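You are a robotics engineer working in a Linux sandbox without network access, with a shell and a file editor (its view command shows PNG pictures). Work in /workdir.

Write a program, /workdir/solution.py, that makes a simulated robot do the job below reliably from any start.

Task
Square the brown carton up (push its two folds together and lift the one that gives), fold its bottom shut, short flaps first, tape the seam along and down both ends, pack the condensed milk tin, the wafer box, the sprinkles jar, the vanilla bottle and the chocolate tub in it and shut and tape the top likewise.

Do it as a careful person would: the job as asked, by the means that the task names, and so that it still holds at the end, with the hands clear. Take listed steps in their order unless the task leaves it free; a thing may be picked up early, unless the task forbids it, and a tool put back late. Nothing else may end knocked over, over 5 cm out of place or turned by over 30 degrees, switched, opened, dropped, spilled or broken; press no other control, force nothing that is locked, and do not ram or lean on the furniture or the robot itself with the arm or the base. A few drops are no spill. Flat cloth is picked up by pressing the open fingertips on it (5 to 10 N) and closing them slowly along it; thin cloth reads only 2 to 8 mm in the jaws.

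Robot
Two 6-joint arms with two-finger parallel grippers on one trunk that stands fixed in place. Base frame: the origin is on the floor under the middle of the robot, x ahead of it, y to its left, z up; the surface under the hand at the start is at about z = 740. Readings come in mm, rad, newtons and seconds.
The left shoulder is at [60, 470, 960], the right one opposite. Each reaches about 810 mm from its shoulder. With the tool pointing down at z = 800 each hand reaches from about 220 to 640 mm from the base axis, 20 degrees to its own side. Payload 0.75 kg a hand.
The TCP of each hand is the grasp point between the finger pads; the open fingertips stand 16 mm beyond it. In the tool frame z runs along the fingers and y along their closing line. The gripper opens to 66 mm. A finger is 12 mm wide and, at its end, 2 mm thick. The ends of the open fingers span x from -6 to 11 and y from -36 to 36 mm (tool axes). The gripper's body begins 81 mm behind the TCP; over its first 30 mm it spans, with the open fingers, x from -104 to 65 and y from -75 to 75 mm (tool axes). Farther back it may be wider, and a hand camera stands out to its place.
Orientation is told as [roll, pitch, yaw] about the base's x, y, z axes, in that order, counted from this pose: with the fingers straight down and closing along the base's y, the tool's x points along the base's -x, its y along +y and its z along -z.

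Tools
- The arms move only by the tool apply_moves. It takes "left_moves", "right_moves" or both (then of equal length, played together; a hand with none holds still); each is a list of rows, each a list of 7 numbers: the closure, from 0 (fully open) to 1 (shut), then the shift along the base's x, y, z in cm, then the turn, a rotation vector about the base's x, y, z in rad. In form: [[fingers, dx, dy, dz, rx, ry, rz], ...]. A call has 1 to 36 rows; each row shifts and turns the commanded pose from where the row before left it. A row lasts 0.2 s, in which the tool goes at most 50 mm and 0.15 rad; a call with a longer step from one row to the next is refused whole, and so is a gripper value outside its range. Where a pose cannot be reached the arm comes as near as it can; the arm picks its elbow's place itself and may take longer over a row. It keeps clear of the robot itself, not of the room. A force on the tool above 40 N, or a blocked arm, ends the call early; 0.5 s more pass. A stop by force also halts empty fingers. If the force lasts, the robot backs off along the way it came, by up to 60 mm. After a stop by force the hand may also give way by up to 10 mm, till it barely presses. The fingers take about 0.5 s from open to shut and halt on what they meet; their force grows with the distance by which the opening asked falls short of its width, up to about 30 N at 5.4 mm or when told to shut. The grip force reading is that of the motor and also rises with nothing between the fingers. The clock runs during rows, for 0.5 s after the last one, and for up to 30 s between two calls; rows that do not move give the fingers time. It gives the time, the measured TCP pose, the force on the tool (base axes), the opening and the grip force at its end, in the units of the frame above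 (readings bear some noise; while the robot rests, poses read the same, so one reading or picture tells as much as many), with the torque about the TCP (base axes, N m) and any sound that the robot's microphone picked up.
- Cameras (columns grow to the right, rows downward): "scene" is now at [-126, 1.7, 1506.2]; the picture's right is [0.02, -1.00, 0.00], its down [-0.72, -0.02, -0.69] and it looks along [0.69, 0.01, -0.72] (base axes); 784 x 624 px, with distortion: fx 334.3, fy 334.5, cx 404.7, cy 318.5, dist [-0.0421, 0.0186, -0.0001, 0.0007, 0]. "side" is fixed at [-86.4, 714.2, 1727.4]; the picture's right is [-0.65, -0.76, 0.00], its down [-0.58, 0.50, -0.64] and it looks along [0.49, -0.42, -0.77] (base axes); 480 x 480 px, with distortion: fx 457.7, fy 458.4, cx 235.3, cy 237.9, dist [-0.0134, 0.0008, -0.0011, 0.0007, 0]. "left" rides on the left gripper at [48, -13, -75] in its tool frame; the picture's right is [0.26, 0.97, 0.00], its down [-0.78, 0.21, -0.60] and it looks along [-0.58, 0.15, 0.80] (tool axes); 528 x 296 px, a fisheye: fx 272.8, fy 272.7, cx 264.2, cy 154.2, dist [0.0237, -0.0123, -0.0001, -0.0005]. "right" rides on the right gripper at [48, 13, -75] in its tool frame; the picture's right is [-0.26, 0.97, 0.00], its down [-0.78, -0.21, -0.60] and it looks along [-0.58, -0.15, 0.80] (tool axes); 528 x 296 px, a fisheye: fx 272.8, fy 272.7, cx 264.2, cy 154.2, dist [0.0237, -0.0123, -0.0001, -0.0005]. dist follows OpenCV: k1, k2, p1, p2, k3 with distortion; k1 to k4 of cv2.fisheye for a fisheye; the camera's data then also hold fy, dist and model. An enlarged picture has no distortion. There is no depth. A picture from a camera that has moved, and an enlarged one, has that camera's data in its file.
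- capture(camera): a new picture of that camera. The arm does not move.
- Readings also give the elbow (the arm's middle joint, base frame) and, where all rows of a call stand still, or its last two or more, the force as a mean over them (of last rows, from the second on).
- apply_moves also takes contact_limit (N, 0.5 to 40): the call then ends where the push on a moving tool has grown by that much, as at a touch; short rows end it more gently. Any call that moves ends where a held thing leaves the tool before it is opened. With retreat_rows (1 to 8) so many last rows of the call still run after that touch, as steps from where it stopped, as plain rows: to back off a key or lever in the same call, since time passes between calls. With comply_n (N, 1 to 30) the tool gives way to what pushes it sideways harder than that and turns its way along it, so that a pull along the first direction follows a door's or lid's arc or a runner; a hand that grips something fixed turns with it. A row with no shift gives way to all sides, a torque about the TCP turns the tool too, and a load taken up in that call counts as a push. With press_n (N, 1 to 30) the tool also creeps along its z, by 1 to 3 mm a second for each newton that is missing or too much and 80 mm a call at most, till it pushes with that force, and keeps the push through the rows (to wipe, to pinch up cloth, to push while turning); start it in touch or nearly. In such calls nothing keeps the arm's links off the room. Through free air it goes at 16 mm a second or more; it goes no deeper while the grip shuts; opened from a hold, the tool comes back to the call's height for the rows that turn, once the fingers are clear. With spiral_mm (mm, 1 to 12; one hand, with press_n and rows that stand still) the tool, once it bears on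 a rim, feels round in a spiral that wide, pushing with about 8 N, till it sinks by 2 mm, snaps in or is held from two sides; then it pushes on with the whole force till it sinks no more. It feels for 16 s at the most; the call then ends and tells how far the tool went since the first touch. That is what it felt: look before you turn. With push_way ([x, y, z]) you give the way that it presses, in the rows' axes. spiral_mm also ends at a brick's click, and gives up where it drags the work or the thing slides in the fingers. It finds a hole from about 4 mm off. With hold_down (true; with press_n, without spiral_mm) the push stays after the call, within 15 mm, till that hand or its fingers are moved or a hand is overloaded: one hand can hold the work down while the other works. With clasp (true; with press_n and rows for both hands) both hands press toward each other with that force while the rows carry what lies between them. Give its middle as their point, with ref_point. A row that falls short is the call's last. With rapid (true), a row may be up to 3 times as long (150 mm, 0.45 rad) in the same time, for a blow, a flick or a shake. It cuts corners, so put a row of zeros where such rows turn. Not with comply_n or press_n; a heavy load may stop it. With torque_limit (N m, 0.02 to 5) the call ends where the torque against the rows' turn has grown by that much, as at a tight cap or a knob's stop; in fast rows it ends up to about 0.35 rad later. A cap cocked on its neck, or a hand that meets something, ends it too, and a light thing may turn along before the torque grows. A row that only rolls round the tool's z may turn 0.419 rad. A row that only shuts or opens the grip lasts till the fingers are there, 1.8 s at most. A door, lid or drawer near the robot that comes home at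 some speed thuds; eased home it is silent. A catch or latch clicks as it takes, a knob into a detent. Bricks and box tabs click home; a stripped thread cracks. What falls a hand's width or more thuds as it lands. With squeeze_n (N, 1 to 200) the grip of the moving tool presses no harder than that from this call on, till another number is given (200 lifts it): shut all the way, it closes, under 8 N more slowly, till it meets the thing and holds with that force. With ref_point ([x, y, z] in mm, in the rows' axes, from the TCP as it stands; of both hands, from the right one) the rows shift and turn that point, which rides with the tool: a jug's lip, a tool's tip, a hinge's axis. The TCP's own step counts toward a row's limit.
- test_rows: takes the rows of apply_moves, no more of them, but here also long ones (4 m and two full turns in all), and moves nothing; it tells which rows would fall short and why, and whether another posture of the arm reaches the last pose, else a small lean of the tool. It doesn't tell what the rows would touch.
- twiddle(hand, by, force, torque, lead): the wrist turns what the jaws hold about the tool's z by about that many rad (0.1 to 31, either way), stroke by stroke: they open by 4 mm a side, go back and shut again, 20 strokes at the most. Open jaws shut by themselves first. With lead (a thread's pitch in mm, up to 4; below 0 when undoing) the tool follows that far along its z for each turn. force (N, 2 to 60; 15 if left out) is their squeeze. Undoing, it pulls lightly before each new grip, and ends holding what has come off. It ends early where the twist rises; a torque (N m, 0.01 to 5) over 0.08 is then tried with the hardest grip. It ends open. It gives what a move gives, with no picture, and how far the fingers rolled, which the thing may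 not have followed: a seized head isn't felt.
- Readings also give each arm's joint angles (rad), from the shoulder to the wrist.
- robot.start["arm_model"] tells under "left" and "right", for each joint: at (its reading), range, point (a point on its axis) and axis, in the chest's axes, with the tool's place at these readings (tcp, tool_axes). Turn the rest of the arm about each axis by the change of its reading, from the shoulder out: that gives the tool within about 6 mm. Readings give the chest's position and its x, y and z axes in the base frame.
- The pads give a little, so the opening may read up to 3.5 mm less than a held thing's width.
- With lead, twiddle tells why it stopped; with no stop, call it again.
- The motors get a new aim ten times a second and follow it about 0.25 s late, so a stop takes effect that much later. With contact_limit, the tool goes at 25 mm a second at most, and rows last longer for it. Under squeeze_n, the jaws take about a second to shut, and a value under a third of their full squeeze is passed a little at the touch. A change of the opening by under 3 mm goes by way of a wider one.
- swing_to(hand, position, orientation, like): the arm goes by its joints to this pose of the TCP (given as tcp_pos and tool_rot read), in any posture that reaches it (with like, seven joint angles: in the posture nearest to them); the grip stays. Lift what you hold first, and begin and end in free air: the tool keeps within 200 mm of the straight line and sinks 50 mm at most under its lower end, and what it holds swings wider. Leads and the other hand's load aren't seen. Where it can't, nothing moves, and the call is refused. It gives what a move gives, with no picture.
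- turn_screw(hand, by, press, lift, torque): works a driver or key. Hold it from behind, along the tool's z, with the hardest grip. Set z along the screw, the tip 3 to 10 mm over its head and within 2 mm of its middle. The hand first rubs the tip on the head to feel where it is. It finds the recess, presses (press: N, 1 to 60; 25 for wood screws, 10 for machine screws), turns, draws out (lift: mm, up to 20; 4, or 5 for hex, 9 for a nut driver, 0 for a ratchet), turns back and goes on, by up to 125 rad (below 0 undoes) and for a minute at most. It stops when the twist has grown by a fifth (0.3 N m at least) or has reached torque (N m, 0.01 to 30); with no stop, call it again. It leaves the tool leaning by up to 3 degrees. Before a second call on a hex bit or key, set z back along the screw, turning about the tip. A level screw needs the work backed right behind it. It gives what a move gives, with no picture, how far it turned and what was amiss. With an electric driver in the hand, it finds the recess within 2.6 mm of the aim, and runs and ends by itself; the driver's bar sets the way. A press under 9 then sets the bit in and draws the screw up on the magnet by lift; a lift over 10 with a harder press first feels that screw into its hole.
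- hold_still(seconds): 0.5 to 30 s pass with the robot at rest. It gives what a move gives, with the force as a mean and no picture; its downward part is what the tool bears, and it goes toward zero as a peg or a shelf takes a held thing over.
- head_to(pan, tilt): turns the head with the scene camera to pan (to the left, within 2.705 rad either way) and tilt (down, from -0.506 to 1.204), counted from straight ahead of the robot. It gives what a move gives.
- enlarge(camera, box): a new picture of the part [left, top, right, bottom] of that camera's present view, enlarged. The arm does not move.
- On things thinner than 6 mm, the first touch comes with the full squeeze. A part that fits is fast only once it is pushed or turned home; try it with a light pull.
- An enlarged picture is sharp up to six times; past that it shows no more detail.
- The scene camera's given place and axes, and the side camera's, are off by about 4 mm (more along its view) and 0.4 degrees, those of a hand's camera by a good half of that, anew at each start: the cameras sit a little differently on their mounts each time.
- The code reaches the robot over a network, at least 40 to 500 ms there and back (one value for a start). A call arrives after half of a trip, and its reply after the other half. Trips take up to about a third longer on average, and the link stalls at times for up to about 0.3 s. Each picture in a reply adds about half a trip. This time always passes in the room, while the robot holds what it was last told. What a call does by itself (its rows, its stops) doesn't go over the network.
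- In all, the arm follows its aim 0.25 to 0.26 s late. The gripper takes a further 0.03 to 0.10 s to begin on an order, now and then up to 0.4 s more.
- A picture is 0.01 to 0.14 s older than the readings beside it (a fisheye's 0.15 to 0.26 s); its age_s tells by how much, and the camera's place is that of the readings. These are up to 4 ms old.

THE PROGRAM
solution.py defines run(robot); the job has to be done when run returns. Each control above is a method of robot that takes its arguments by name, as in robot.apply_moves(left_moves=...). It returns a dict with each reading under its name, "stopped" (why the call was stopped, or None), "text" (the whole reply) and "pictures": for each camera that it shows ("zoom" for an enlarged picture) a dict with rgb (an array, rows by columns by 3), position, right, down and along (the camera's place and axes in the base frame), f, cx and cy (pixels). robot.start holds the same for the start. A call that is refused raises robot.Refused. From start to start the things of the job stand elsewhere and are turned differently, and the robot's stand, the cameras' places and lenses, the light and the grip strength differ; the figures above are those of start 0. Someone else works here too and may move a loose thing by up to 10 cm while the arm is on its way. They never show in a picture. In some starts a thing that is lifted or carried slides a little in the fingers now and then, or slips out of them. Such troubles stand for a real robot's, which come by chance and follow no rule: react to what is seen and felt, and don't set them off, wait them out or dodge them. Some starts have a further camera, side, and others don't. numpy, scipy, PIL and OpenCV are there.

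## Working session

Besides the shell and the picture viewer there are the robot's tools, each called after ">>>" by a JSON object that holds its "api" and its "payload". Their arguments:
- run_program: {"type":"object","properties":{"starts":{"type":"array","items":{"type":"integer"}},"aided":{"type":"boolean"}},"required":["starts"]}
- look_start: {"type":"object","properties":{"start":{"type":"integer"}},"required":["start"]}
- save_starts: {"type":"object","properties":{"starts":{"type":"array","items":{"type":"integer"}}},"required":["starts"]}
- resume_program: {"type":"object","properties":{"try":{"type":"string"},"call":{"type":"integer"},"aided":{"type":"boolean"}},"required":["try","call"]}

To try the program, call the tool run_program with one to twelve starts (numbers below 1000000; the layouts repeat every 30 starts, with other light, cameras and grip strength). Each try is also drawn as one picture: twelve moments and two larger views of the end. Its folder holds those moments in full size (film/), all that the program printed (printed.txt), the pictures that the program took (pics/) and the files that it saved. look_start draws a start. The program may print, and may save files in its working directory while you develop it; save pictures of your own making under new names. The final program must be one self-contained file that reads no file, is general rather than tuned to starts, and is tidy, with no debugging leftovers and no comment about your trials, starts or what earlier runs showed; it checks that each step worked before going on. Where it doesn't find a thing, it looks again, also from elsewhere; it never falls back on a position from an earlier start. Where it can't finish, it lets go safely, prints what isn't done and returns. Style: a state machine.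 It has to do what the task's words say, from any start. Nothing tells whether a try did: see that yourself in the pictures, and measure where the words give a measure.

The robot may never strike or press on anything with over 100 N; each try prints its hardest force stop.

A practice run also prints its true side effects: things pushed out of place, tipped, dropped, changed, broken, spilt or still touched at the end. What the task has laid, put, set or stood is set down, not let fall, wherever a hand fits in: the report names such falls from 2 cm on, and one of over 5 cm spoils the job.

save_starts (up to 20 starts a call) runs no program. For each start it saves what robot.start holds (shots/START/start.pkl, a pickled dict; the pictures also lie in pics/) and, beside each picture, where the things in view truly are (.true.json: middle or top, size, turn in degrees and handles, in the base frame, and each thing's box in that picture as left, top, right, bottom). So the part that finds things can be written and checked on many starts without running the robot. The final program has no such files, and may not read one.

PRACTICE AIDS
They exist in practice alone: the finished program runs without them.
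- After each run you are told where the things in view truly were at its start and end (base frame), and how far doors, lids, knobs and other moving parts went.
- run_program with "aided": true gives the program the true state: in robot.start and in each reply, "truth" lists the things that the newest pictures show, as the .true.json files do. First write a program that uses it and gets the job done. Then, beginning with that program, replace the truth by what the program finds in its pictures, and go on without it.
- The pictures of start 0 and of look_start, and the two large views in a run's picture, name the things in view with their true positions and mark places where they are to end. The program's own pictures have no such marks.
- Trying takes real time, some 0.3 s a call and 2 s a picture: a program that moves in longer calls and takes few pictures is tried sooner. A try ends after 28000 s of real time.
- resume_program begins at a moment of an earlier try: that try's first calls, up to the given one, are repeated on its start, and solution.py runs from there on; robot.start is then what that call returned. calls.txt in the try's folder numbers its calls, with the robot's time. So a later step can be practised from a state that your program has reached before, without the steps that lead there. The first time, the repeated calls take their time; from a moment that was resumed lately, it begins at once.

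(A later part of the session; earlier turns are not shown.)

```bash
cd /workdir && cat src/p4.py
```

```text
# ---------------------------------------------------------------- strokes

ROLLING_YAW = -65


def lying_point(carton, u, v, z):
    """A point over the table, from the middle of a lying carton's lowest wall: u toward its right fold and v toward its top."""
    return (carton.centre + (u - SHORT / 2 * cos(carton.corner)) * carton.a - v * carton.c) * LEVEL + (TABLE + z) * Z


def squaring_strokes(carton, height):
    """For each hand the phases of opening a flat carton; the right fingertip meets its fold at a height."""
    def left(u, z, tilt=24):
        return placed(lying_point(carton, u, -43, z), tool_axes(lean(carton.a, tilt) - 0.15 * carton.c, -carton.a), TIP_EDGE)

    def right(u, z):
        return placed(lying_point(carton, u, -43, z), tool_axes(lean(-carton.a, 23) - 0.2 * carton.c, carton.a), TIP_EDGE)

    def opened(corner):
        slide, push = np.interp(corner, [40, 85], [0, 60]), np.interp(corner, [10, 28, 50], [14, 5, 1])
        radius, tilt = SHORT - np.interp(corner, [20, 50], [0, 1.5]), np.interp(corner, [40, 90], [24, 45])
        extra = np.interp(corner, [20, 50], [height - 10, 0])
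        return (left(slide - LONG / 2 + push - BOARD * sin(corner), 10 * sin(tilt), tilt),
                right(slide + LONG / 2 + radius * cos(corner) - push, BOARD + extra + radius * sin(corner)))

    down = [(left(-111, 70), right(260, 80)), (left(-111, 15), right(260, 20)), (left(-110, 3), right(260, height)), (left(-105, 3), right(254, height))]
    phases = {
        'down': down,
        'push': [(left(-86, 3), right(236, height))] + [opened(corner) for corner in (4, 8, 12)],
        'lift': [opened(corner) for corner in range(16, 41, 4)],
        'open': [opened(corner) for corner in range(44, 97, 4)],
        'ease': [opened(corner) for corner in range(88, 39, -8)],
        'off': [(left(-85, 70, 30), right(250, 130)), (left(-100, 200, 30), right(275, 200))],
        'lower': [opened(corner) for corner in (32, 24, 16, 8, 2)] + down[::-1],
    }
    return {name: dict(zip(SIDES, map(list, zip(*poses)))) for name, poses in phases.items()}


def joined(phases, *names):
    """For each hand one stroke through some phases, or through all."""
    return {side: sum((phases[name][side] for name in names or phases), []) for side in SIDES}


def standing_stroke(tube, target, swivel):
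    """For the right hand the way to pinch an opened carton's upper flap, carry it upright and set it down."""
    def onto(depth, pitch, height):
        R = tool_axes(-tube.c * cos(pitch) - Z * sin(pitch), tube.a) @ turn(Y, -swivel)
        return placed(tube.flap(BACK, 0, FLAP - depth, height, -5), R)

    pinch = [onto(-4, 48, 60), onto(3, 48, 0), onto(27, 36, -6), onto(45, 20, 0)]
    down = [placed(target.flap(BACK, 0, FLAP - 45, along=-5) + height * Z, turn(target.a, tilt) @ leaning(-target.a, swivel))
            for height, tilt in ((35, 10), (15, 5), (0, 2))]
    if tube.c[2] > 0.5:
        pinch = [placed(tube.flap(BACK, tube.flaps[BACK], FLAP - depth, along=-5), leaning(-tube.a, swivel)) for depth in (-60, -10, 20, 45, 30, 10, 10)]
        return pinch + down[1:]
    (p, R), half = pinch[-1], blend(pinch[-1], down[0], 0.4)
    return pinch + [(p + [20, 0, 130], turn(tube.a, 10) @ R), (half[0] * LEVEL + 1010 * Z, half[1])] + down


def finger(point, R, toward):
    """The pose of the open hand that brings to a point the tip of the finger on one side."""
    return (*placed(point, R, [5, np.sign(R[:, 1] @ toward) * 33, 16]), 0)


def clasping(side, centre, yaw, roll, pitch, push):
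    """The pose of a hand that pushes so far into an end wall, rolled about the fingers and pitched down by a share."""
    sign = 1 if side == 'left' else -1
    line = heading(yaw if side == 'left' else ROLLING_YAW)
    R = turn(line, roll) @ tool_axes(sign * line, -sign * Z)
    upper = np.sign(R[2, 1]) if pitch else 0
    point = centre - sign * heading(yaw) * (LONG / 2 + BOARD - push) + 33 * abs(upper) * Z
    return (*placed(point, turn(np.cross(Z, sign * line), pitch * (28 if side == 'left' else 45)) @ R, [5, 33 * upper, 16]), 0)


def centring_strokes(carton, target):
    """For each hand the way to clasp the end walls, shift the carton over the table and let go."""
    start, end = (place.centre + (12.5 if carton.far_flaps else -12.5) * Z for place in (carton, target))
    keys = [(start + 110 * Z, carton.yaw, -30), (start, carton.yaw, -20), (start, carton.yaw, 10),
            (end, target.yaw, 10), (end, target.yaw, -20), (end + 110 * Z, target.yaw, -35)]
    left = [[placed(centre + 25 * Z - heading(yaw) * (LONG / 2 + BOARD - push), leaning(heading(yaw), tilt)) for centre, yaw, push in keys]
            for tilt in (50, 44, 38)]
    return {'left': easiest('left', left), 'right': [clasping('right', centre, yaw, -90, 1, push) for centre, yaw, push in keys]}


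def flipping_strokes(carton, target):
    """For each hand the ways to clasp the end walls, lift, roll the carton over, set it down and let go."""
    middle, yaw = (carton.centre + target.centre) / 2 * LEVEL + [-15, 50, 950], ROLLING_YAW
    start, end = carton.centre - 12.5 * Z, target.centre + 12.5 * Z
    phases = {
        'down': [(start + 110 * Z, carton.yaw, -90, 1, -30), (start, carton.yaw, -90, 1, -20)],
        'clasp': [(start, carton.yaw, -90, 1, 10)],
        'lift': [(start + 50 * Z, (carton.yaw + yaw) / 2, -90, 0.75, 10), (middle, yaw, -90, 0, 10)],
        'roll': [(middle, yaw, roll, 0, 10) for roll in range(-60, 91, 30)],
        'lower': [(end + 90 * Z, (target.yaw + yaw) / 2, 90, 0.75, 10), (end + 25 * Z, target.yaw, 90, 1, 10), (end, target.yaw, 90, 1, 10)],
        'loose': [(end, target.yaw, 90, 1, -20)],
        'off': [(end + 90 * Z, target.yaw, 90, 1, -35)],
    }
    return {name: {side: [clasping(side, *key) for key in keys] for side in SIDES} for name, keys in phases.items()}


def taping_pose(carton, hold, a, c, slant):
    """The tool pose that brings the gun's roller to a point in the plane of the seam, the handle slanting ahead of upright."""
    x, (roller, angle) = -Z * cos(slant) + carton.a * sin(slant), hold
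    return placed(carton.at(a, -3, c), np.column_stack([x, np.cross(-carton.b, x), -carton.b]) @ Gun.hold(angle), roller)


def can_tape(carton):
    """Tells whether the right arm reaches both ends of the seam with ease, and its shoulder can bear the gun there."""
    hold, load = (-Gun.HANDLE @ Gun.hold(56), 56), ((Gun.WEIGHT_AT - Gun.HANDLE) @ Gun.hold(56), -Gun.WEIGHT * Z)
    far, near, *above = (postures('right', *taping_pose(carton, hold, *key)) for key in ((135, -48, -42), (-123, -8, 52), (130, 35, -35), (-124, 18, 45)))
    return (all(any(torques('right', q, [load])[1] < SHOULDER_TORQUE for q in end) for end in (far, near))
            and all(any(margin(q) > 0 for q in end) for end in above))


def spanning_stroke(carton):
    """The way of the open right hand down onto both short flaps, its camera staying above the front flap."""
    return [placed(carton.at(0, -37, height), leaning(carton.b, -6)) for height in (100, 7, -15)]


def creasing_stroke(carton):
    """The way of the left hand that pinches the back flap and bends it half way, since a push on its fresh crease would shove the carton off."""
    def pinch(angle, depth, closure):
        R = turn(carton.a, angle) @ leaning(carton.a, 42)
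        return (*placed(carton.flap(BACK, angle, 38, along=-66) + depth * R[:, 2], R), closure)

    rest = min(carton.flaps[BACK], 30)
    return [pinch(rest, -70, 0.3), pinch(rest, 0, 0.3), *(pinch(angle, 0, 1) for angle in np.linspace(rest, 56, 7)), pinch(42, -3, 0.4), pinch(36, -70, 0.4)]


def back_flap_stroke(carton):
    """The way of a left finger that folds the back flap, holds it and leaves."""
    z = lean(turn(Z, -25) @ carton.a, 52)
    R = tool_axes(z, np.cross(carton.b - 0.27 * Z, z))
    keys = [(0, 110, 45), (0, 56, 35), (0, 56, 15)] + [(angle, 56, 5) for angle in range(0, 91, 15)]
    return [finger(carton.flap(BACK, *key, -60), R, -carton.b) for key in keys + [(90, 60, 5), (90, 60, 20), (60, 56, 35), (30, 56, 85)]]


def tip_on_flap(carton, k, R, angle, radius, off, along=0.0):
    return placed(carton.flap(k, angle, radius, off, along), R)


def flap_axes(carton, k, swivel, tilt, roll):
    return leaning(turn(Z, swivel) @ -carton.wall(k)[1], tilt, roll)


def spreading_strokes(carton, flaps):
    """With shut fingers, from inside the carton, each hand bends a flap outward so far that it stays out of the way."""
    hands = {NEAR: (0, 35, 0), FAR: (0, 18, 90), BACK: (40, 38, 180), FRONT: (0, 18, 90)}
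    keys = [(0, 120, -32), (0, 50, -30)] + [(angle, 52, np.interp(angle, [-70, -15], [-2, -16])) for angle in range(-15, -131, -15)]
    keys += [(-130, 52, -2), (-90, 52, -14), (-60, 70, -40)]
    return {side: [tip_on_flap(carton, k, flap_axes(carton, k, *hands[k]), *key, -60 * (k >= BACK)) for key in keys] for side, k in zip(SIDES, flaps)}


def raising_strokes(carton, flaps):
    """With shut fingers, from under its edge, each hand brings a spread flap up."""
    hands, strokes = {NEAR: (0, 40, 0), FAR: (-20, 35, -90), BACK: (40, 40, 180), FRONT: (-10, 35, 0)}, {}
    for side, k in zip(SIDES, flaps):
        rest = carton.flaps[k]
        keys = [(rest, 125, -50), (rest, 110, 20), (rest, 62, 22)]
        keys += [(angle, 60, np.interp(angle, [-60, 0], [16, 3])) for angle in np.linspace(rest + 15, 20, 7)] + [(0, 62, 35), (0, 120, 45)]
        strokes[side] = [tip_on_flap(carton, k, flap_axes(carton, k, *hands[k]), *key, -60 * (k >= BACK)) for key in keys]
    return strokes


def sliding_strokes(carton, target, solids):
    """The places a flat carton passes on its way to a target, and the stroke of each hand that presses on it and drags it there."""
    def places(bulge):
        return [Carton.lying(*(carton.centre + t * (target.centre - carton.centre) + bulge * sin(180 * t))[:2],
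                             carton.yaw + t * (target.yaw - carton.yaw)) for t in np.linspace(0, 1, 5)]

    def room(way):
        return min(solid.distance(outline(place)).min() for solid in solids for place in way[1:-1])

    way = max((places(np.array([x, y, 0])) for x in (0, -20) for y in (0, 15, 30)), key=lambda way: min(room(way), 8))
    spots = {'left': [(u, v, tilt) for tilt in (15, 22, 30, 38) for u, v in ((-60, 0), (-75, -40), (-75, -95))],
             'right': [(u, v, tilt) for tilt in (10, 20) for u, v in ((95, 0), (95, 40), (130, 0))]}
    strokes = {}
    for side in SIDES:
        for u, v, tilt in spots[side]:
            points = [lying_point(place, u, v, 10 if side == 'left' else 13) for place in way]
            R = leaning(points[0] - SHOULDER[side], tilt)
            R = tool_axes(R[:, 2], -X) if side == 'right' else R
            strokes[side] = [placed(point, R) for point in [points[0] + 100 * Z, points[0] + 18 * Z] + points + [points[-1] + 100 * Z]]
            if ease(side, strokes[side])[0] > 15:
                break
    return way, strokes


def outline(carton):
    """Points all over a flat carton."""
    return np.array([lying_point(carton, u, v, 6) for u in np.linspace(-100, 250, 15) for v in np.linspace(-130, 130, 11)])


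# The TCP and the tool axes in a good's own axes, the turn with which the hand comes onto the good, and its opening.
Grip = namedtuple('Grip', 'point axes skew opening tilt')


def manners(good, most, cants=(0,)):
    """Tilts of the hand and, for a box, turns against its sides that the closing jaws take out; the plainest first."""
    skews = [(0, 0)] if good.kind.radius else list(itertools.product((0, 13, -13, 26, -26, 35, -35), cants))
    tilts = (0, 5, 10, 15, 22, 30, 40, 50, 60, 68) if good.stands else (30, 40, 50, 60, 68, 79, 90, 102, 114, 126, 138)
    found = [(tilt, *skew) for tilt in tilts if tilt <= most for skew in (skews if good.stands else [(0, 0)])]
    return sorted(found, key=lambda manner: np.abs(manner - X * min(most - 18, 90) * (not good.stands)) @ [1, 1.2, 2.5])


def grips(good, tilt, swivel, cant):
    ways = range(0, 360, 15) if good.kind.radius else (0, 180)
    for way, roll in itertools.product(ways, (0, 180) if tilt else (0,)):
        axes = leaning(heading(way), tilt, roll)
        point = (good.kind.height / 2 - good.kind.depth) * Z - 3 * axes[:, 0]
        point = point if good.stands else -8 * axes[:, 2] - 3 * axes[:, 0]
        yield Grip(point, axes, turn(Z, swivel) @ turn(X, cant), min(good.kind.width + 22 + abs(swivel) + abs(cant), 66), tilt)


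def grip_pose(good, grip):
    return good.centre + good.axes @ grip.point, good.axes @ grip.axes


def gripped(good, grip, pose):
    """A good where a hand at a pose holds it."""
    axes = pose[1] @ grip.axes.T
    return Good(good.name, pose[0] - axes @ grip.point, axes)


def taking_stroke(good, grip):
    p, R = grip_pose(good, grip)
    coming = good.axes @ grip.skew @ grip.axes
    return [(p - 50 * coming[:, 2] + 10 * Z, coming), (p, coming), (p + 20 * Z - 3 * coming[:, 2], coming)]


def setting_stroke(good, grip, height=60):
    p, R = grip_pose(good, grip)
    return [(p + height * Z, R), (p + 15 * Z, R), (p, R)]


def carrying_strokes(start, end):
    """Level ways from above one pose to above another, turning either way round; the lowest first."""
    spin = rotvec(end[1] @ start[1].T)
    for rise, way in itertools.product(range(0, 201, 20), (spin, spin - 2 * np.pi * unit(spin + 1e-9))):
        height = max(start[0][2], end[0][2]) + rise
        yield [((start[0] + t * (end[0] - start[0])) * LEVEL + height * Z, rotation(t * way) @ start[1]) for t in np.linspace(0, 1, 5)]


def held_balls(good, grip):
    """A gripped good as balls in tool axes."""
    kind = good.kind
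    radius = kind.radius or kind.half[1]
    centres = np.array([[x * (kind.half[0] - kind.half[1]), 0, z * (kind.height / 2 - radius + 4)] for x in (-1, 1) for z in (-1, 0, 1)])
    return np.column_stack([(centres - grip.point) @ grip.axes, np.full(len(centres), radius + 2)])


def hand_room(side, pose, solids, opening):
    local = hand_balls(side, opening)
    return Balls(pose[0] + local[:, :3] @ pose[1].T, local[:, 3]).clearance(solids)


def gap(good, solids):
    """The least distance of a good's sides from solids."""
    around = heading(np.arange(7.5, 360, 15))
    rim = around * good.kind.radius + np.clip(1.7 * around, -1, 1) * [*good.kind.half, 0]
    points = good.centre + np.vstack([rim + z * good.kind.height * Z for z in (-0.4, 0, 0.5)]) @ good.axes.T
    return min([solid.distance(points).min() for solid in solids], default=np.inf)
```

```bash
cd /workdir && cat src/p3z.py src/p2.py
```

```text
# ---------------------------------------------------------------- the eyes

# Postures in which a hand's camera sees the table from many sides, the hand staying high above it.
OUTLOOKS = np.radians([[2, 20, 88, 52, 74, 117], [37, 33, 79, 46, 47, 95], [65, 29, 67, -9, 85, 97], [43, 26, 76, -15, 69, 36],
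                       [67, -13, 125, -42, 60, -112], [77, 14, 94, -44, 74, -117], [42, 39, 53, -22, 62, -128], [20, 27, 72, -1, 82, -124]])
STRIPS = ((120, 560), (-180, 320), (-500, 80), (-740, -260))
ANYWHERE = grid(range(200, 740, 6), range(-340, 400, 6), [0])


def corners(low, high):
    return np.array(list(itertools.product(*zip(low, high))), float)


def padded(solid, by):
    return Solid(solid.centre, solid.half + by, solid.axes, solid.radius)


class Eyes:
    """Takes pictures and finds the things in them."""

    def __init__(self, robot, arms):
        self.robot, self.arms = robot, arms
        self.mounts = {camera: np.zeros(6) for camera in ('scene', *SIDES)}
        self.scene = self.room = self.first_views = self.first_goods = None

    def aim(self):
        self.robot.head_to(pan=0.0, tilt=0.9)
        self.scene = View(self.robot.capture(camera='scene')['pictures']['scene'])

    def zoom(self, points):
        """An enlarged view of the scene camera that holds some points."""
        pixels = self.scene.project(points)
        box = np.clip([pixels.min(0) - 6, pixels.max(0) + 6], 0, self.scene.size).astype(int).ravel().tolist()
        return View(self.robot.enlarge(camera='scene', box=box)['pictures']['zoom'])

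    def strips(self):
        """Enlarged views that together hold the table."""
        return [self.zoom(corners((190, low, TABLE), (730, high, TABLE + 90))) for low, high in STRIPS]

    def shot(self, side):
        """A hand, its joint readings and the view of its camera."""
        self.arms.last = self.robot.hold_still(seconds=0.5)
        return side, self.arms.joints(side) - self.arms[side].offset, View(self.robot.capture(camera=side)['pictures'][side])

    def head_sight(self, view, screens=()):
        return Sight(view.moved(self.mounts['scene']), [*screens, TRUNK[0], *map(self.arms.body, SIDES)])

    def hand_sight(self, side, reading, view, screens=()):
        p, R = forward(side, reading + self.arms[side].offset)[:2]
        fingers = hand_balls(side, self.arms.opening(side))[len(PALM) + 1:]
        view = view.moved(self.mounts[side]).carried(forward(side, reading, NOMINAL), (p, R))
        return Sight(view, [*screens, Balls(p + fingers[:, :3] @ R.T, fingers[:, 3])])

    def survey(self, shots):
        """Calibrate the arms by the hands' shots, map the room, and find the carton, the tape gun and the goods."""
        views = self.strips()
        rating, flat = find_flat_carton([self.head_sight(view) for view in views])
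        if rating < 0.26:
            raise Trouble('the flat carton is not to be seen')
        u, v = (PLAN - lying_point(flat, 0, 0, 0)) @ flat.a, (PLAN - flat.centre) @ flat.c
        table = TableMap(views, PLAN + (np.interp(u, [-100, 50], [7, 12.3]) * (abs(u - 75) < 177) * (abs(v) < 131))[..., None] * Z)
        marked = [(*shot, *marks) for shot in shots for marks in [table.landmarks(shot[2])] if marks]
        mounts, offsets, seats, miss = calibrate(self.scene, marked)
        if miss > 1.2 or min(sum(shot[0] == side for shot in marked) for side in SIDES) < 5:
            raise Trouble('the cameras do not agree on where the hands are')
        self.mounts = mounts
        for side in SIDES:
            self.arms[side].calibrate(offsets[side], seats[side])
        from_head = [self.head_sight(view) for view in views]
        sights = from_head + [self.hand_sight(*shot) for shot in shots]
        found = {name: find_good(sights, name, ANYWHERE) for name in GOODS}
        found['tape gun'] = find_gun(from_head)
        for name, (rating, _) in found.items():
            if rating < 0.13:
                raise Trouble(f'the {name} is not to be seen')
        gun, goods = found['tape gun'][1], {name: found[name][1] for name in GOODS}
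        known = [padded(solid, 4) for solid in gun.solids() + [good.solid() for good in goods.values()]]
        self.room = Room(sights, Solid(flat.centre, [180, 8, 135], flat.axes), known)
        self.first_views, self.first_goods = [(sight.view, sight.screens) for sight in from_head], dict(goods)
        return flat, gun, goods

    def carton(self, expected, reach, corners, play, screens):
        """The carton as it is seen, near where it is expected."""
        points = np.vstack([board_edges(expected.sheared(corner))[0][::7, 0] for corner in (min(corners), max(corners))])
        view = self.zoom(np.vstack([points + (reach + 12) * way for way in (X, -X, Y, -Y, 3 * Z)]))
        rating, carton = fit_carton([self.head_sight(view, screens)], expected, reach, corners, play)
        if rating < 0.15:
            raise Trouble('the carton is not as expected')
        return carton

    def gun(self, expected):
        view = self.zoom(expected.at(corners((-390, -110, 0), (110, 210, 30))))
        rating, gun = find_gun([self.head_sight(view)])
        if rating < 0.35:
            raise Trouble('the tape gun is not to be seen')
        return gun

    def gun_at_hand(self, gun):
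        """The tape gun as the camera of the right hand sees it from above the handle."""
        sight, shape, foot = self.hand_sight(*self.shot('right')), gun_shape(), gun.at(Gun.ROLL) - Gun.HALF_WIDTH * Z
        shape = shape[sight.shows(foot + shape[:, 0] @ gun.axes.T)]
        rating, pose = climb(lambda poses, reach: sight.match(shape, poses, reach), np.r_[foot[:2], gun.yaw], 3, 0.4)
        print('   gun %.2f' % rating, pose - [*foot[:2], gun.yaw], end='')  #D
        if rating < 0.3:
            raise Trouble('the tape gun is not where it was')
        return Gun.by_roll(pose)

    def held_gun(self, side):
        """How the tape gun sits in the right hand, as the scene camera and that of one hand see it; None if it sits badly."""
        p, R = self.arms.pose('right')
        roll = p + R @ Gun.hold(52).T @ (Gun.ROLL - Gun.HANDLE)
        sights = [self.hand_sight(*self.shot(side)), self.head_sight(self.zoom(corners(roll - 140, roll + 130)))]
        rating, hold = fit_held_gun(sights, p, R)
        print('   hold', round(rating, 2), Gun.hold(52) @ hold[0] + Gun.HANDLE, round(hold[1]), end='')  #D
        return hold if rating > 0.24 and hold[1] < 61 else None

    def tape_from_head(self, carton, depths):
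        """Tells whether tape is seen all along the seam and at some depths down the near end."""
        line = [carton.at(a, 0, BOARD) for a in range(-92, 93, 8)] + [carton.at(-LONG / 2 - BOARD, 0, -c) for c in depths]
        return shows_tape(self.head_sight(self.zoom(board_edges(carton)[0][:, 0])), np.array(line), carton.b)

    def tape_from_hand(self, carton, depths):
        """Tells whether the camera of the right hand sees tape at some depths down the far end."""
        return shows_tape(self.hand_sight(*self.shot('right')), np.array([carton.at(LONG / 2 + BOARD, 0, -c) for c in depths]), carton.b)

    def again(self, sight, good):
        """A good where it was or, if it has been moved, on the table around there; None if it is not to be seen."""
        spots = good.centre * LEVEL + grid(range(-124, 125, 4), range(-124, 125, 4), [0])
        find = find_good if good.stands else find_fallen
        near = find([sight], good.name, good.centre[None] * LEVEL, good.floor)
        far = find([sight], good.name, spots[(norm(spots - good.centre * LEVEL) < 9) | (self.room.bare_around(spots) > 5)])
        print('   again', good.name, '%.2f %.2f' % (near[0], far[0]), near[1].centre - good.centre, far[1].centre - good.centre, file=open('log.txt', 'a'))  #D
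        stays = near[0] > max(0.15, 0.7 * far[0]) and norm(near[1].centre - good.centre) < 12
        return near[1] if stays else far[1] if far[0] > 0.22 else None

    def goods(self, goods, screens):
        """The goods as the scene camera sees them now; one that is hidden or has not been moved stays as it was last seen."""
        centres = np.array([good.centre for good in goods.values()])
        sight = self.head_sight(self.zoom(corners(centres.min(0) - [130, 130, 45], centres.max(0) + [130, 130, 45])), screens)
        seen = {name: self.again(sight, good) or good for name, good in goods.items()}
        return {name: seen[name] if norm(seen[name].centre - good.centre) > 12 else good for name, good in goods.items()}

    def at_hand(self, side, good):
        """A good as the camera of the hand above it sees it, or None."""
        return self.again(self.hand_sight(*self.shot(side)), good)

    def in_hand(self, side, good):
        """Tells whether the camera of a hand sees the good that it holds upright where it should be."""
        rating, seen = find_good([self.hand_sight(*self.shot(side))], good.name, good.centre[None] * LEVEL, good.floor)
        print('   held %.2f' % rating, (seen.centre - good.centre)[:2], end='')  #D
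        return rating > 0.15 and norm(seen.centre - good.centre) < (7 if good.kind.radius else 12)

    def in_carton(self, good):
        """A good that has just been packed, as the camera of the right hand sees it, or None."""
        rating, seen = find_good([self.hand_sight(*self.shot('right'))], good.name, good.centre[None] * LEVEL, FLOOR)
        print('   packed %.2f' % rating, (seen.centre - good.centre)[:2], end='')  #D
        return seen if rating > 0.17 else None

    def seek(self, find, sights, name, spots, floor):
        """What a finder finds of a good, passing over other things that have looked like it from the first."""
        before = [Sight(*view) for view in self.first_views]
        for _ in range(3):
            rating, good = find(sights, name, spots, floor)
            near = norm((spots - good.centre) * LEVEL) < 24
            if rating < 0.15 or near.sum() < 2 or norm(good.centre - self.first_goods[name].centre) < 50:
                return rating, good
            if find(before, name, spots[near], floor)[0] < 0.8 * rating:
                return rating, good
            spots = spots[~near]
        return 0.0, good

    def anywhere(self, lost, shots, carton, others):
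        """The rating and the place of a lost good, standing or lying, on the table or in the carton, by the head and by shots of the hands."""
        screens = carton.solids() + others
        sights = [self.head_sight(view, screens) for view in self.strips()] + [self.hand_sight(*shot, screens) for shot in shots]
        spots = grid(range(180, 760, 6), range(-420, 500, 6), [0])
        spots = spots[np.min([solid.distance(spots + (TABLE + 30) * Z) for solid in screens], 0) > 12]
        inside = (np.abs((spots - carton.centre) @ carton.axes)[:, :2] < [LONG / 2, SHORT / 2]).all(1) & (carton.c[2] > 0.5)
        places = (spots[~inside & (self.room.distance(spots + (TABLE + 20) * Z) > 0)], TABLE), (spots[inside], FLOOR)
        found = [self.seek(find, sights, lost, *place) for find in (find_good, find_fallen) for place in places if len(place[0]) > 1]
        print('   anywhere', *['%.2f %s' % (r, g.centre) for r, g in found])  #D
        return max(found, key=lambda choice: choice[0])


# ---------------------------------------------------------------- the things

LONG, SHORT, WALL, FLAP, BOARD = 200.0, 150.0, 111.0, 75.0, 3.5
FLOOR = TABLE + 2 * BOARD
NEAR, FAR, BACK, FRONT = range(4)


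class Carton:
    """The carton. Its axes are a along the long walls, b across them and c toward the end that is being shut.

    The corner is the angle between its walls. A flap's angle counts inward from the plane of its wall."""

    def __init__(self, centre, axes, corner=90.0, flaps=(0, 0, 0, 0), far_flaps=0.0):
        self.centre, self.axes, self.corner = np.array(centre, float), axes, corner
        self.flaps, self.far_flaps = np.array(flaps, float), far_flaps
        self.a, self.b, self.c = axes.T
        self.yaw = bearing(self.a)
        self.pose = np.r_[self.centre[:2], self.yaw]

    @classmethod
    def lying(cls, x, y, yaw, corner=2.0):
        a = heading(yaw)
        return cls([x, y, TABLE + BOARD + SHORT / 2 * sin(corner)], np.column_stack([a, Z, np.cross(a, Z)]), corner)

    @classmethod
    def standing(cls, x, y, yaw, upright, corner=90.0, flaps=(0, 0, 0, 0)):
        """Upright on its shut bottom, or bottom up on its open top flaps."""
        foot = BOARD / 2 if upright else FLAP + 1
        return cls([x, y, TABLE + foot + WALL / 2], turn(Z, yaw), corner, flaps, 90.0 * upright)

    def moved(self, pose):
        return Carton([*pose[:2], self.centre[2]], turn(Z, pose[2] - self.yaw) @ self.axes, self.corner, self.flaps, self.far_flaps)

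    def folded(self, angles):
        return Carton(self.centre, self.axes, self.corner, [angles.get(k, self.flaps[k]) for k in range(4)], self.far_flaps)

    def sheared(self, corner):
        """The carton with another angle between its walls, its back wall staying in place, or the wall that it lies on."""
        shift = SHORT / 2 * (self.a * (cos(self.corner) - cos(corner)) + self.b * (sin(self.corner) - sin(corner)))
        return Carton(self.centre + shift * (-1 if self.b[2] > 0.5 else 1), self.axes, corner, self.flaps, self.far_flaps)

    def at(self, a, b, c):
        """A point, counted from the middle of the rim."""
        return self.centre + self.axes @ [a, b, c + WALL / 2]

    def wall(self, k):
        """The middle of a wall's board, its outward normal, its direction and its half length."""
        across = self.a * cos(self.corner) + self.b * sin(self.corner)
        sign = 1 if k in (FAR, BACK) else -1
        if k in (NEAR, FAR):
            out = sign * np.cross(across, self.c)
            return self.centre + sign * LONG / 2 * self.a + BOARD / 2 * out, out, across, SHORT / 2
        return self.centre + sign * (SHORT / 2 * across + BOARD / 2 * self.b), sign * self.b, self.a, LONG / 2

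    def flap(self, k, angle, radius, off=0.0, along=0.0, end=1):
        """The point of a flap at a radius from its crease, so far outside the middle of its board."""
        middle, out, way, _ = self.wall(k)
        up = end * self.c
        crease = middle + (WALL / 2 - BOARD * (k in (NEAR, FAR))) * up + along * way
        return crease + radius * (cos(angle) * up - sin(angle) * out) + off * (cos(angle) * out + sin(angle) * up)

    def solids(self):
        """The four walls, the four flaps at the end in hand and the four at the other end; the third axis of each is its normal."""
        walls, flaps = [], {1: [], -1: []}
        for k in range(4):
            middle, out, way, half = self.wall(k)
            height = WALL / 2 - BOARD * (k in (NEAR, FAR))
            walls.append(Solid(middle, [half + 1.5, height, BOARD / 2], np.column_stack([way, self.c, out])))
            for end, angle in ((1, self.flaps[k]), (-1, self.far_flaps)):
                centre = self.flap(k, angle, FLAP / 2, end=end)
                axes = [way] + [self.flap(k, angle, FLAP / 2 + r, 1 - r, end=end) - centre for r in (1, 0)]
                flaps[end].append(Solid(centre, [half - 3, FLAP / 2, BOARD / 2], np.column_stack(axes)))
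        return walls + flaps[1] + flaps[-1]


class Gun:
    """The tape gun, told by its roller and its axes: x from the handle to the roller, y toward the roll, z along the roller."""

    ROLL, ROLL_RADIUS, HALF_WIDTH = np.array([-104.5, 60.0, 0.0]), 53.0, 29.0
    HANDLE = np.array([-190.0, 34.0, 0.0])
    WEIGHT, WEIGHT_AT = 3.7, np.array([-125.0, 45.0, 0.0])
    BALLS = np.array([[0, 5, 0, 32], [-50, 20, 0, 36], [-104.5, 60, 0, 58], [-235, 34, 0, 20], [-280, 34, 0, 20]], float)

    def __init__(self, x, y, yaw):
        self.roller, self.yaw, self.axes = np.array([x, y, TABLE + self.HALF_WIDTH]), yaw, turn(Z, yaw)

    @classmethod
    def by_roll(cls, pose):
        return cls(*(pose - turn(Z, pose[2]) @ cls.ROLL)[:2], pose[2])

    def at(self, point):
        return self.roller + np.asarray(point) @ self.axes.T

    def solids(self):
        return [Solid(self.at(self.ROLL), [0, 0, self.HALF_WIDTH], radius=self.ROLL_RADIUS),
                Solid(self.at([-30, 10, 0]), [42, 22, self.HALF_WIDTH], self.axes),
                Solid(self.at([-215, 34, 0]), [80, 11, 17], self.axes)]

    @staticmethod
    def hold(angle):
        """Tool axes on the handle, in the gun's axes, with the hand leaning over the tail."""
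        return turn(Y, -angle) @ TOOL_DOWN @ turn(Z, 180)


# Half sizes of the flat sides, radius, height, width in the jaws, how far below the top it is gripped,
# radius and height of the lid, colour of the top, and the place (a, b, turn) in the carton.
Kind = namedtuple('Kind', 'half radius height width depth lid colour slot')
GOODS = {
    'condensed milk tin': Kind((0, 0), 27.0, 66.0, 54.0, 9.0, (27.0, 3.0), 'silver', (-35, -42, 0)),
    'wafer box': Kind((35, 18), 0.0, 80.0, 36.0, 10.0, (18.0, 0.0), 'blue', (44, -28, 90)),
    'sprinkles jar': Kind((0, 0), 22.0, 75.0, 44.0, 11.0, (21.0, 12.0), 'pink', (38, 41, 0)),
    'vanilla bottle': Kind((0, 0), 17.0, 82.0, 34.0, 23.0, (10.0, 13.0), 'black', (-75, -1, 0)),
    'chocolate tub': Kind((0, 0), 23.0, 54.0, 46.0, 7.0, (23.5, 7.0), 'yellow', (-39, 29, 0)),
}


class Good:
    """One of the things to pack, told by its centre and its axes."""

    def __init__(self, name, centre, axes):
        self.name, self.kind, self.centre, self.axes = name, GOODS[name], np.array(centre, float), axes
        self.stands = axes[2, 2] > 0.5
        self.yaw = bearing(axes[:, 0] if self.stands else axes[:, 2])
        self.floor = self.centre[2] - np.abs(axes[2]) @ [*self.kind.half, self.kind.height / 2] - self.kind.radius * (not self.stands)

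    @classmethod
    def standing(cls, name, x, y, yaw=0.0, floor=TABLE):
        return cls(name, [x, y, floor + GOODS[name].height / 2], turn(Z, yaw))

    def turned(self, angle):
        return Good(self.name, self.centre, turn(Z, angle) @ self.axes)

    def solid(self):
        return Solid(self.centre, [*self.kind.half, self.kind.height / 2], self.axes, self.kind.radius)
```

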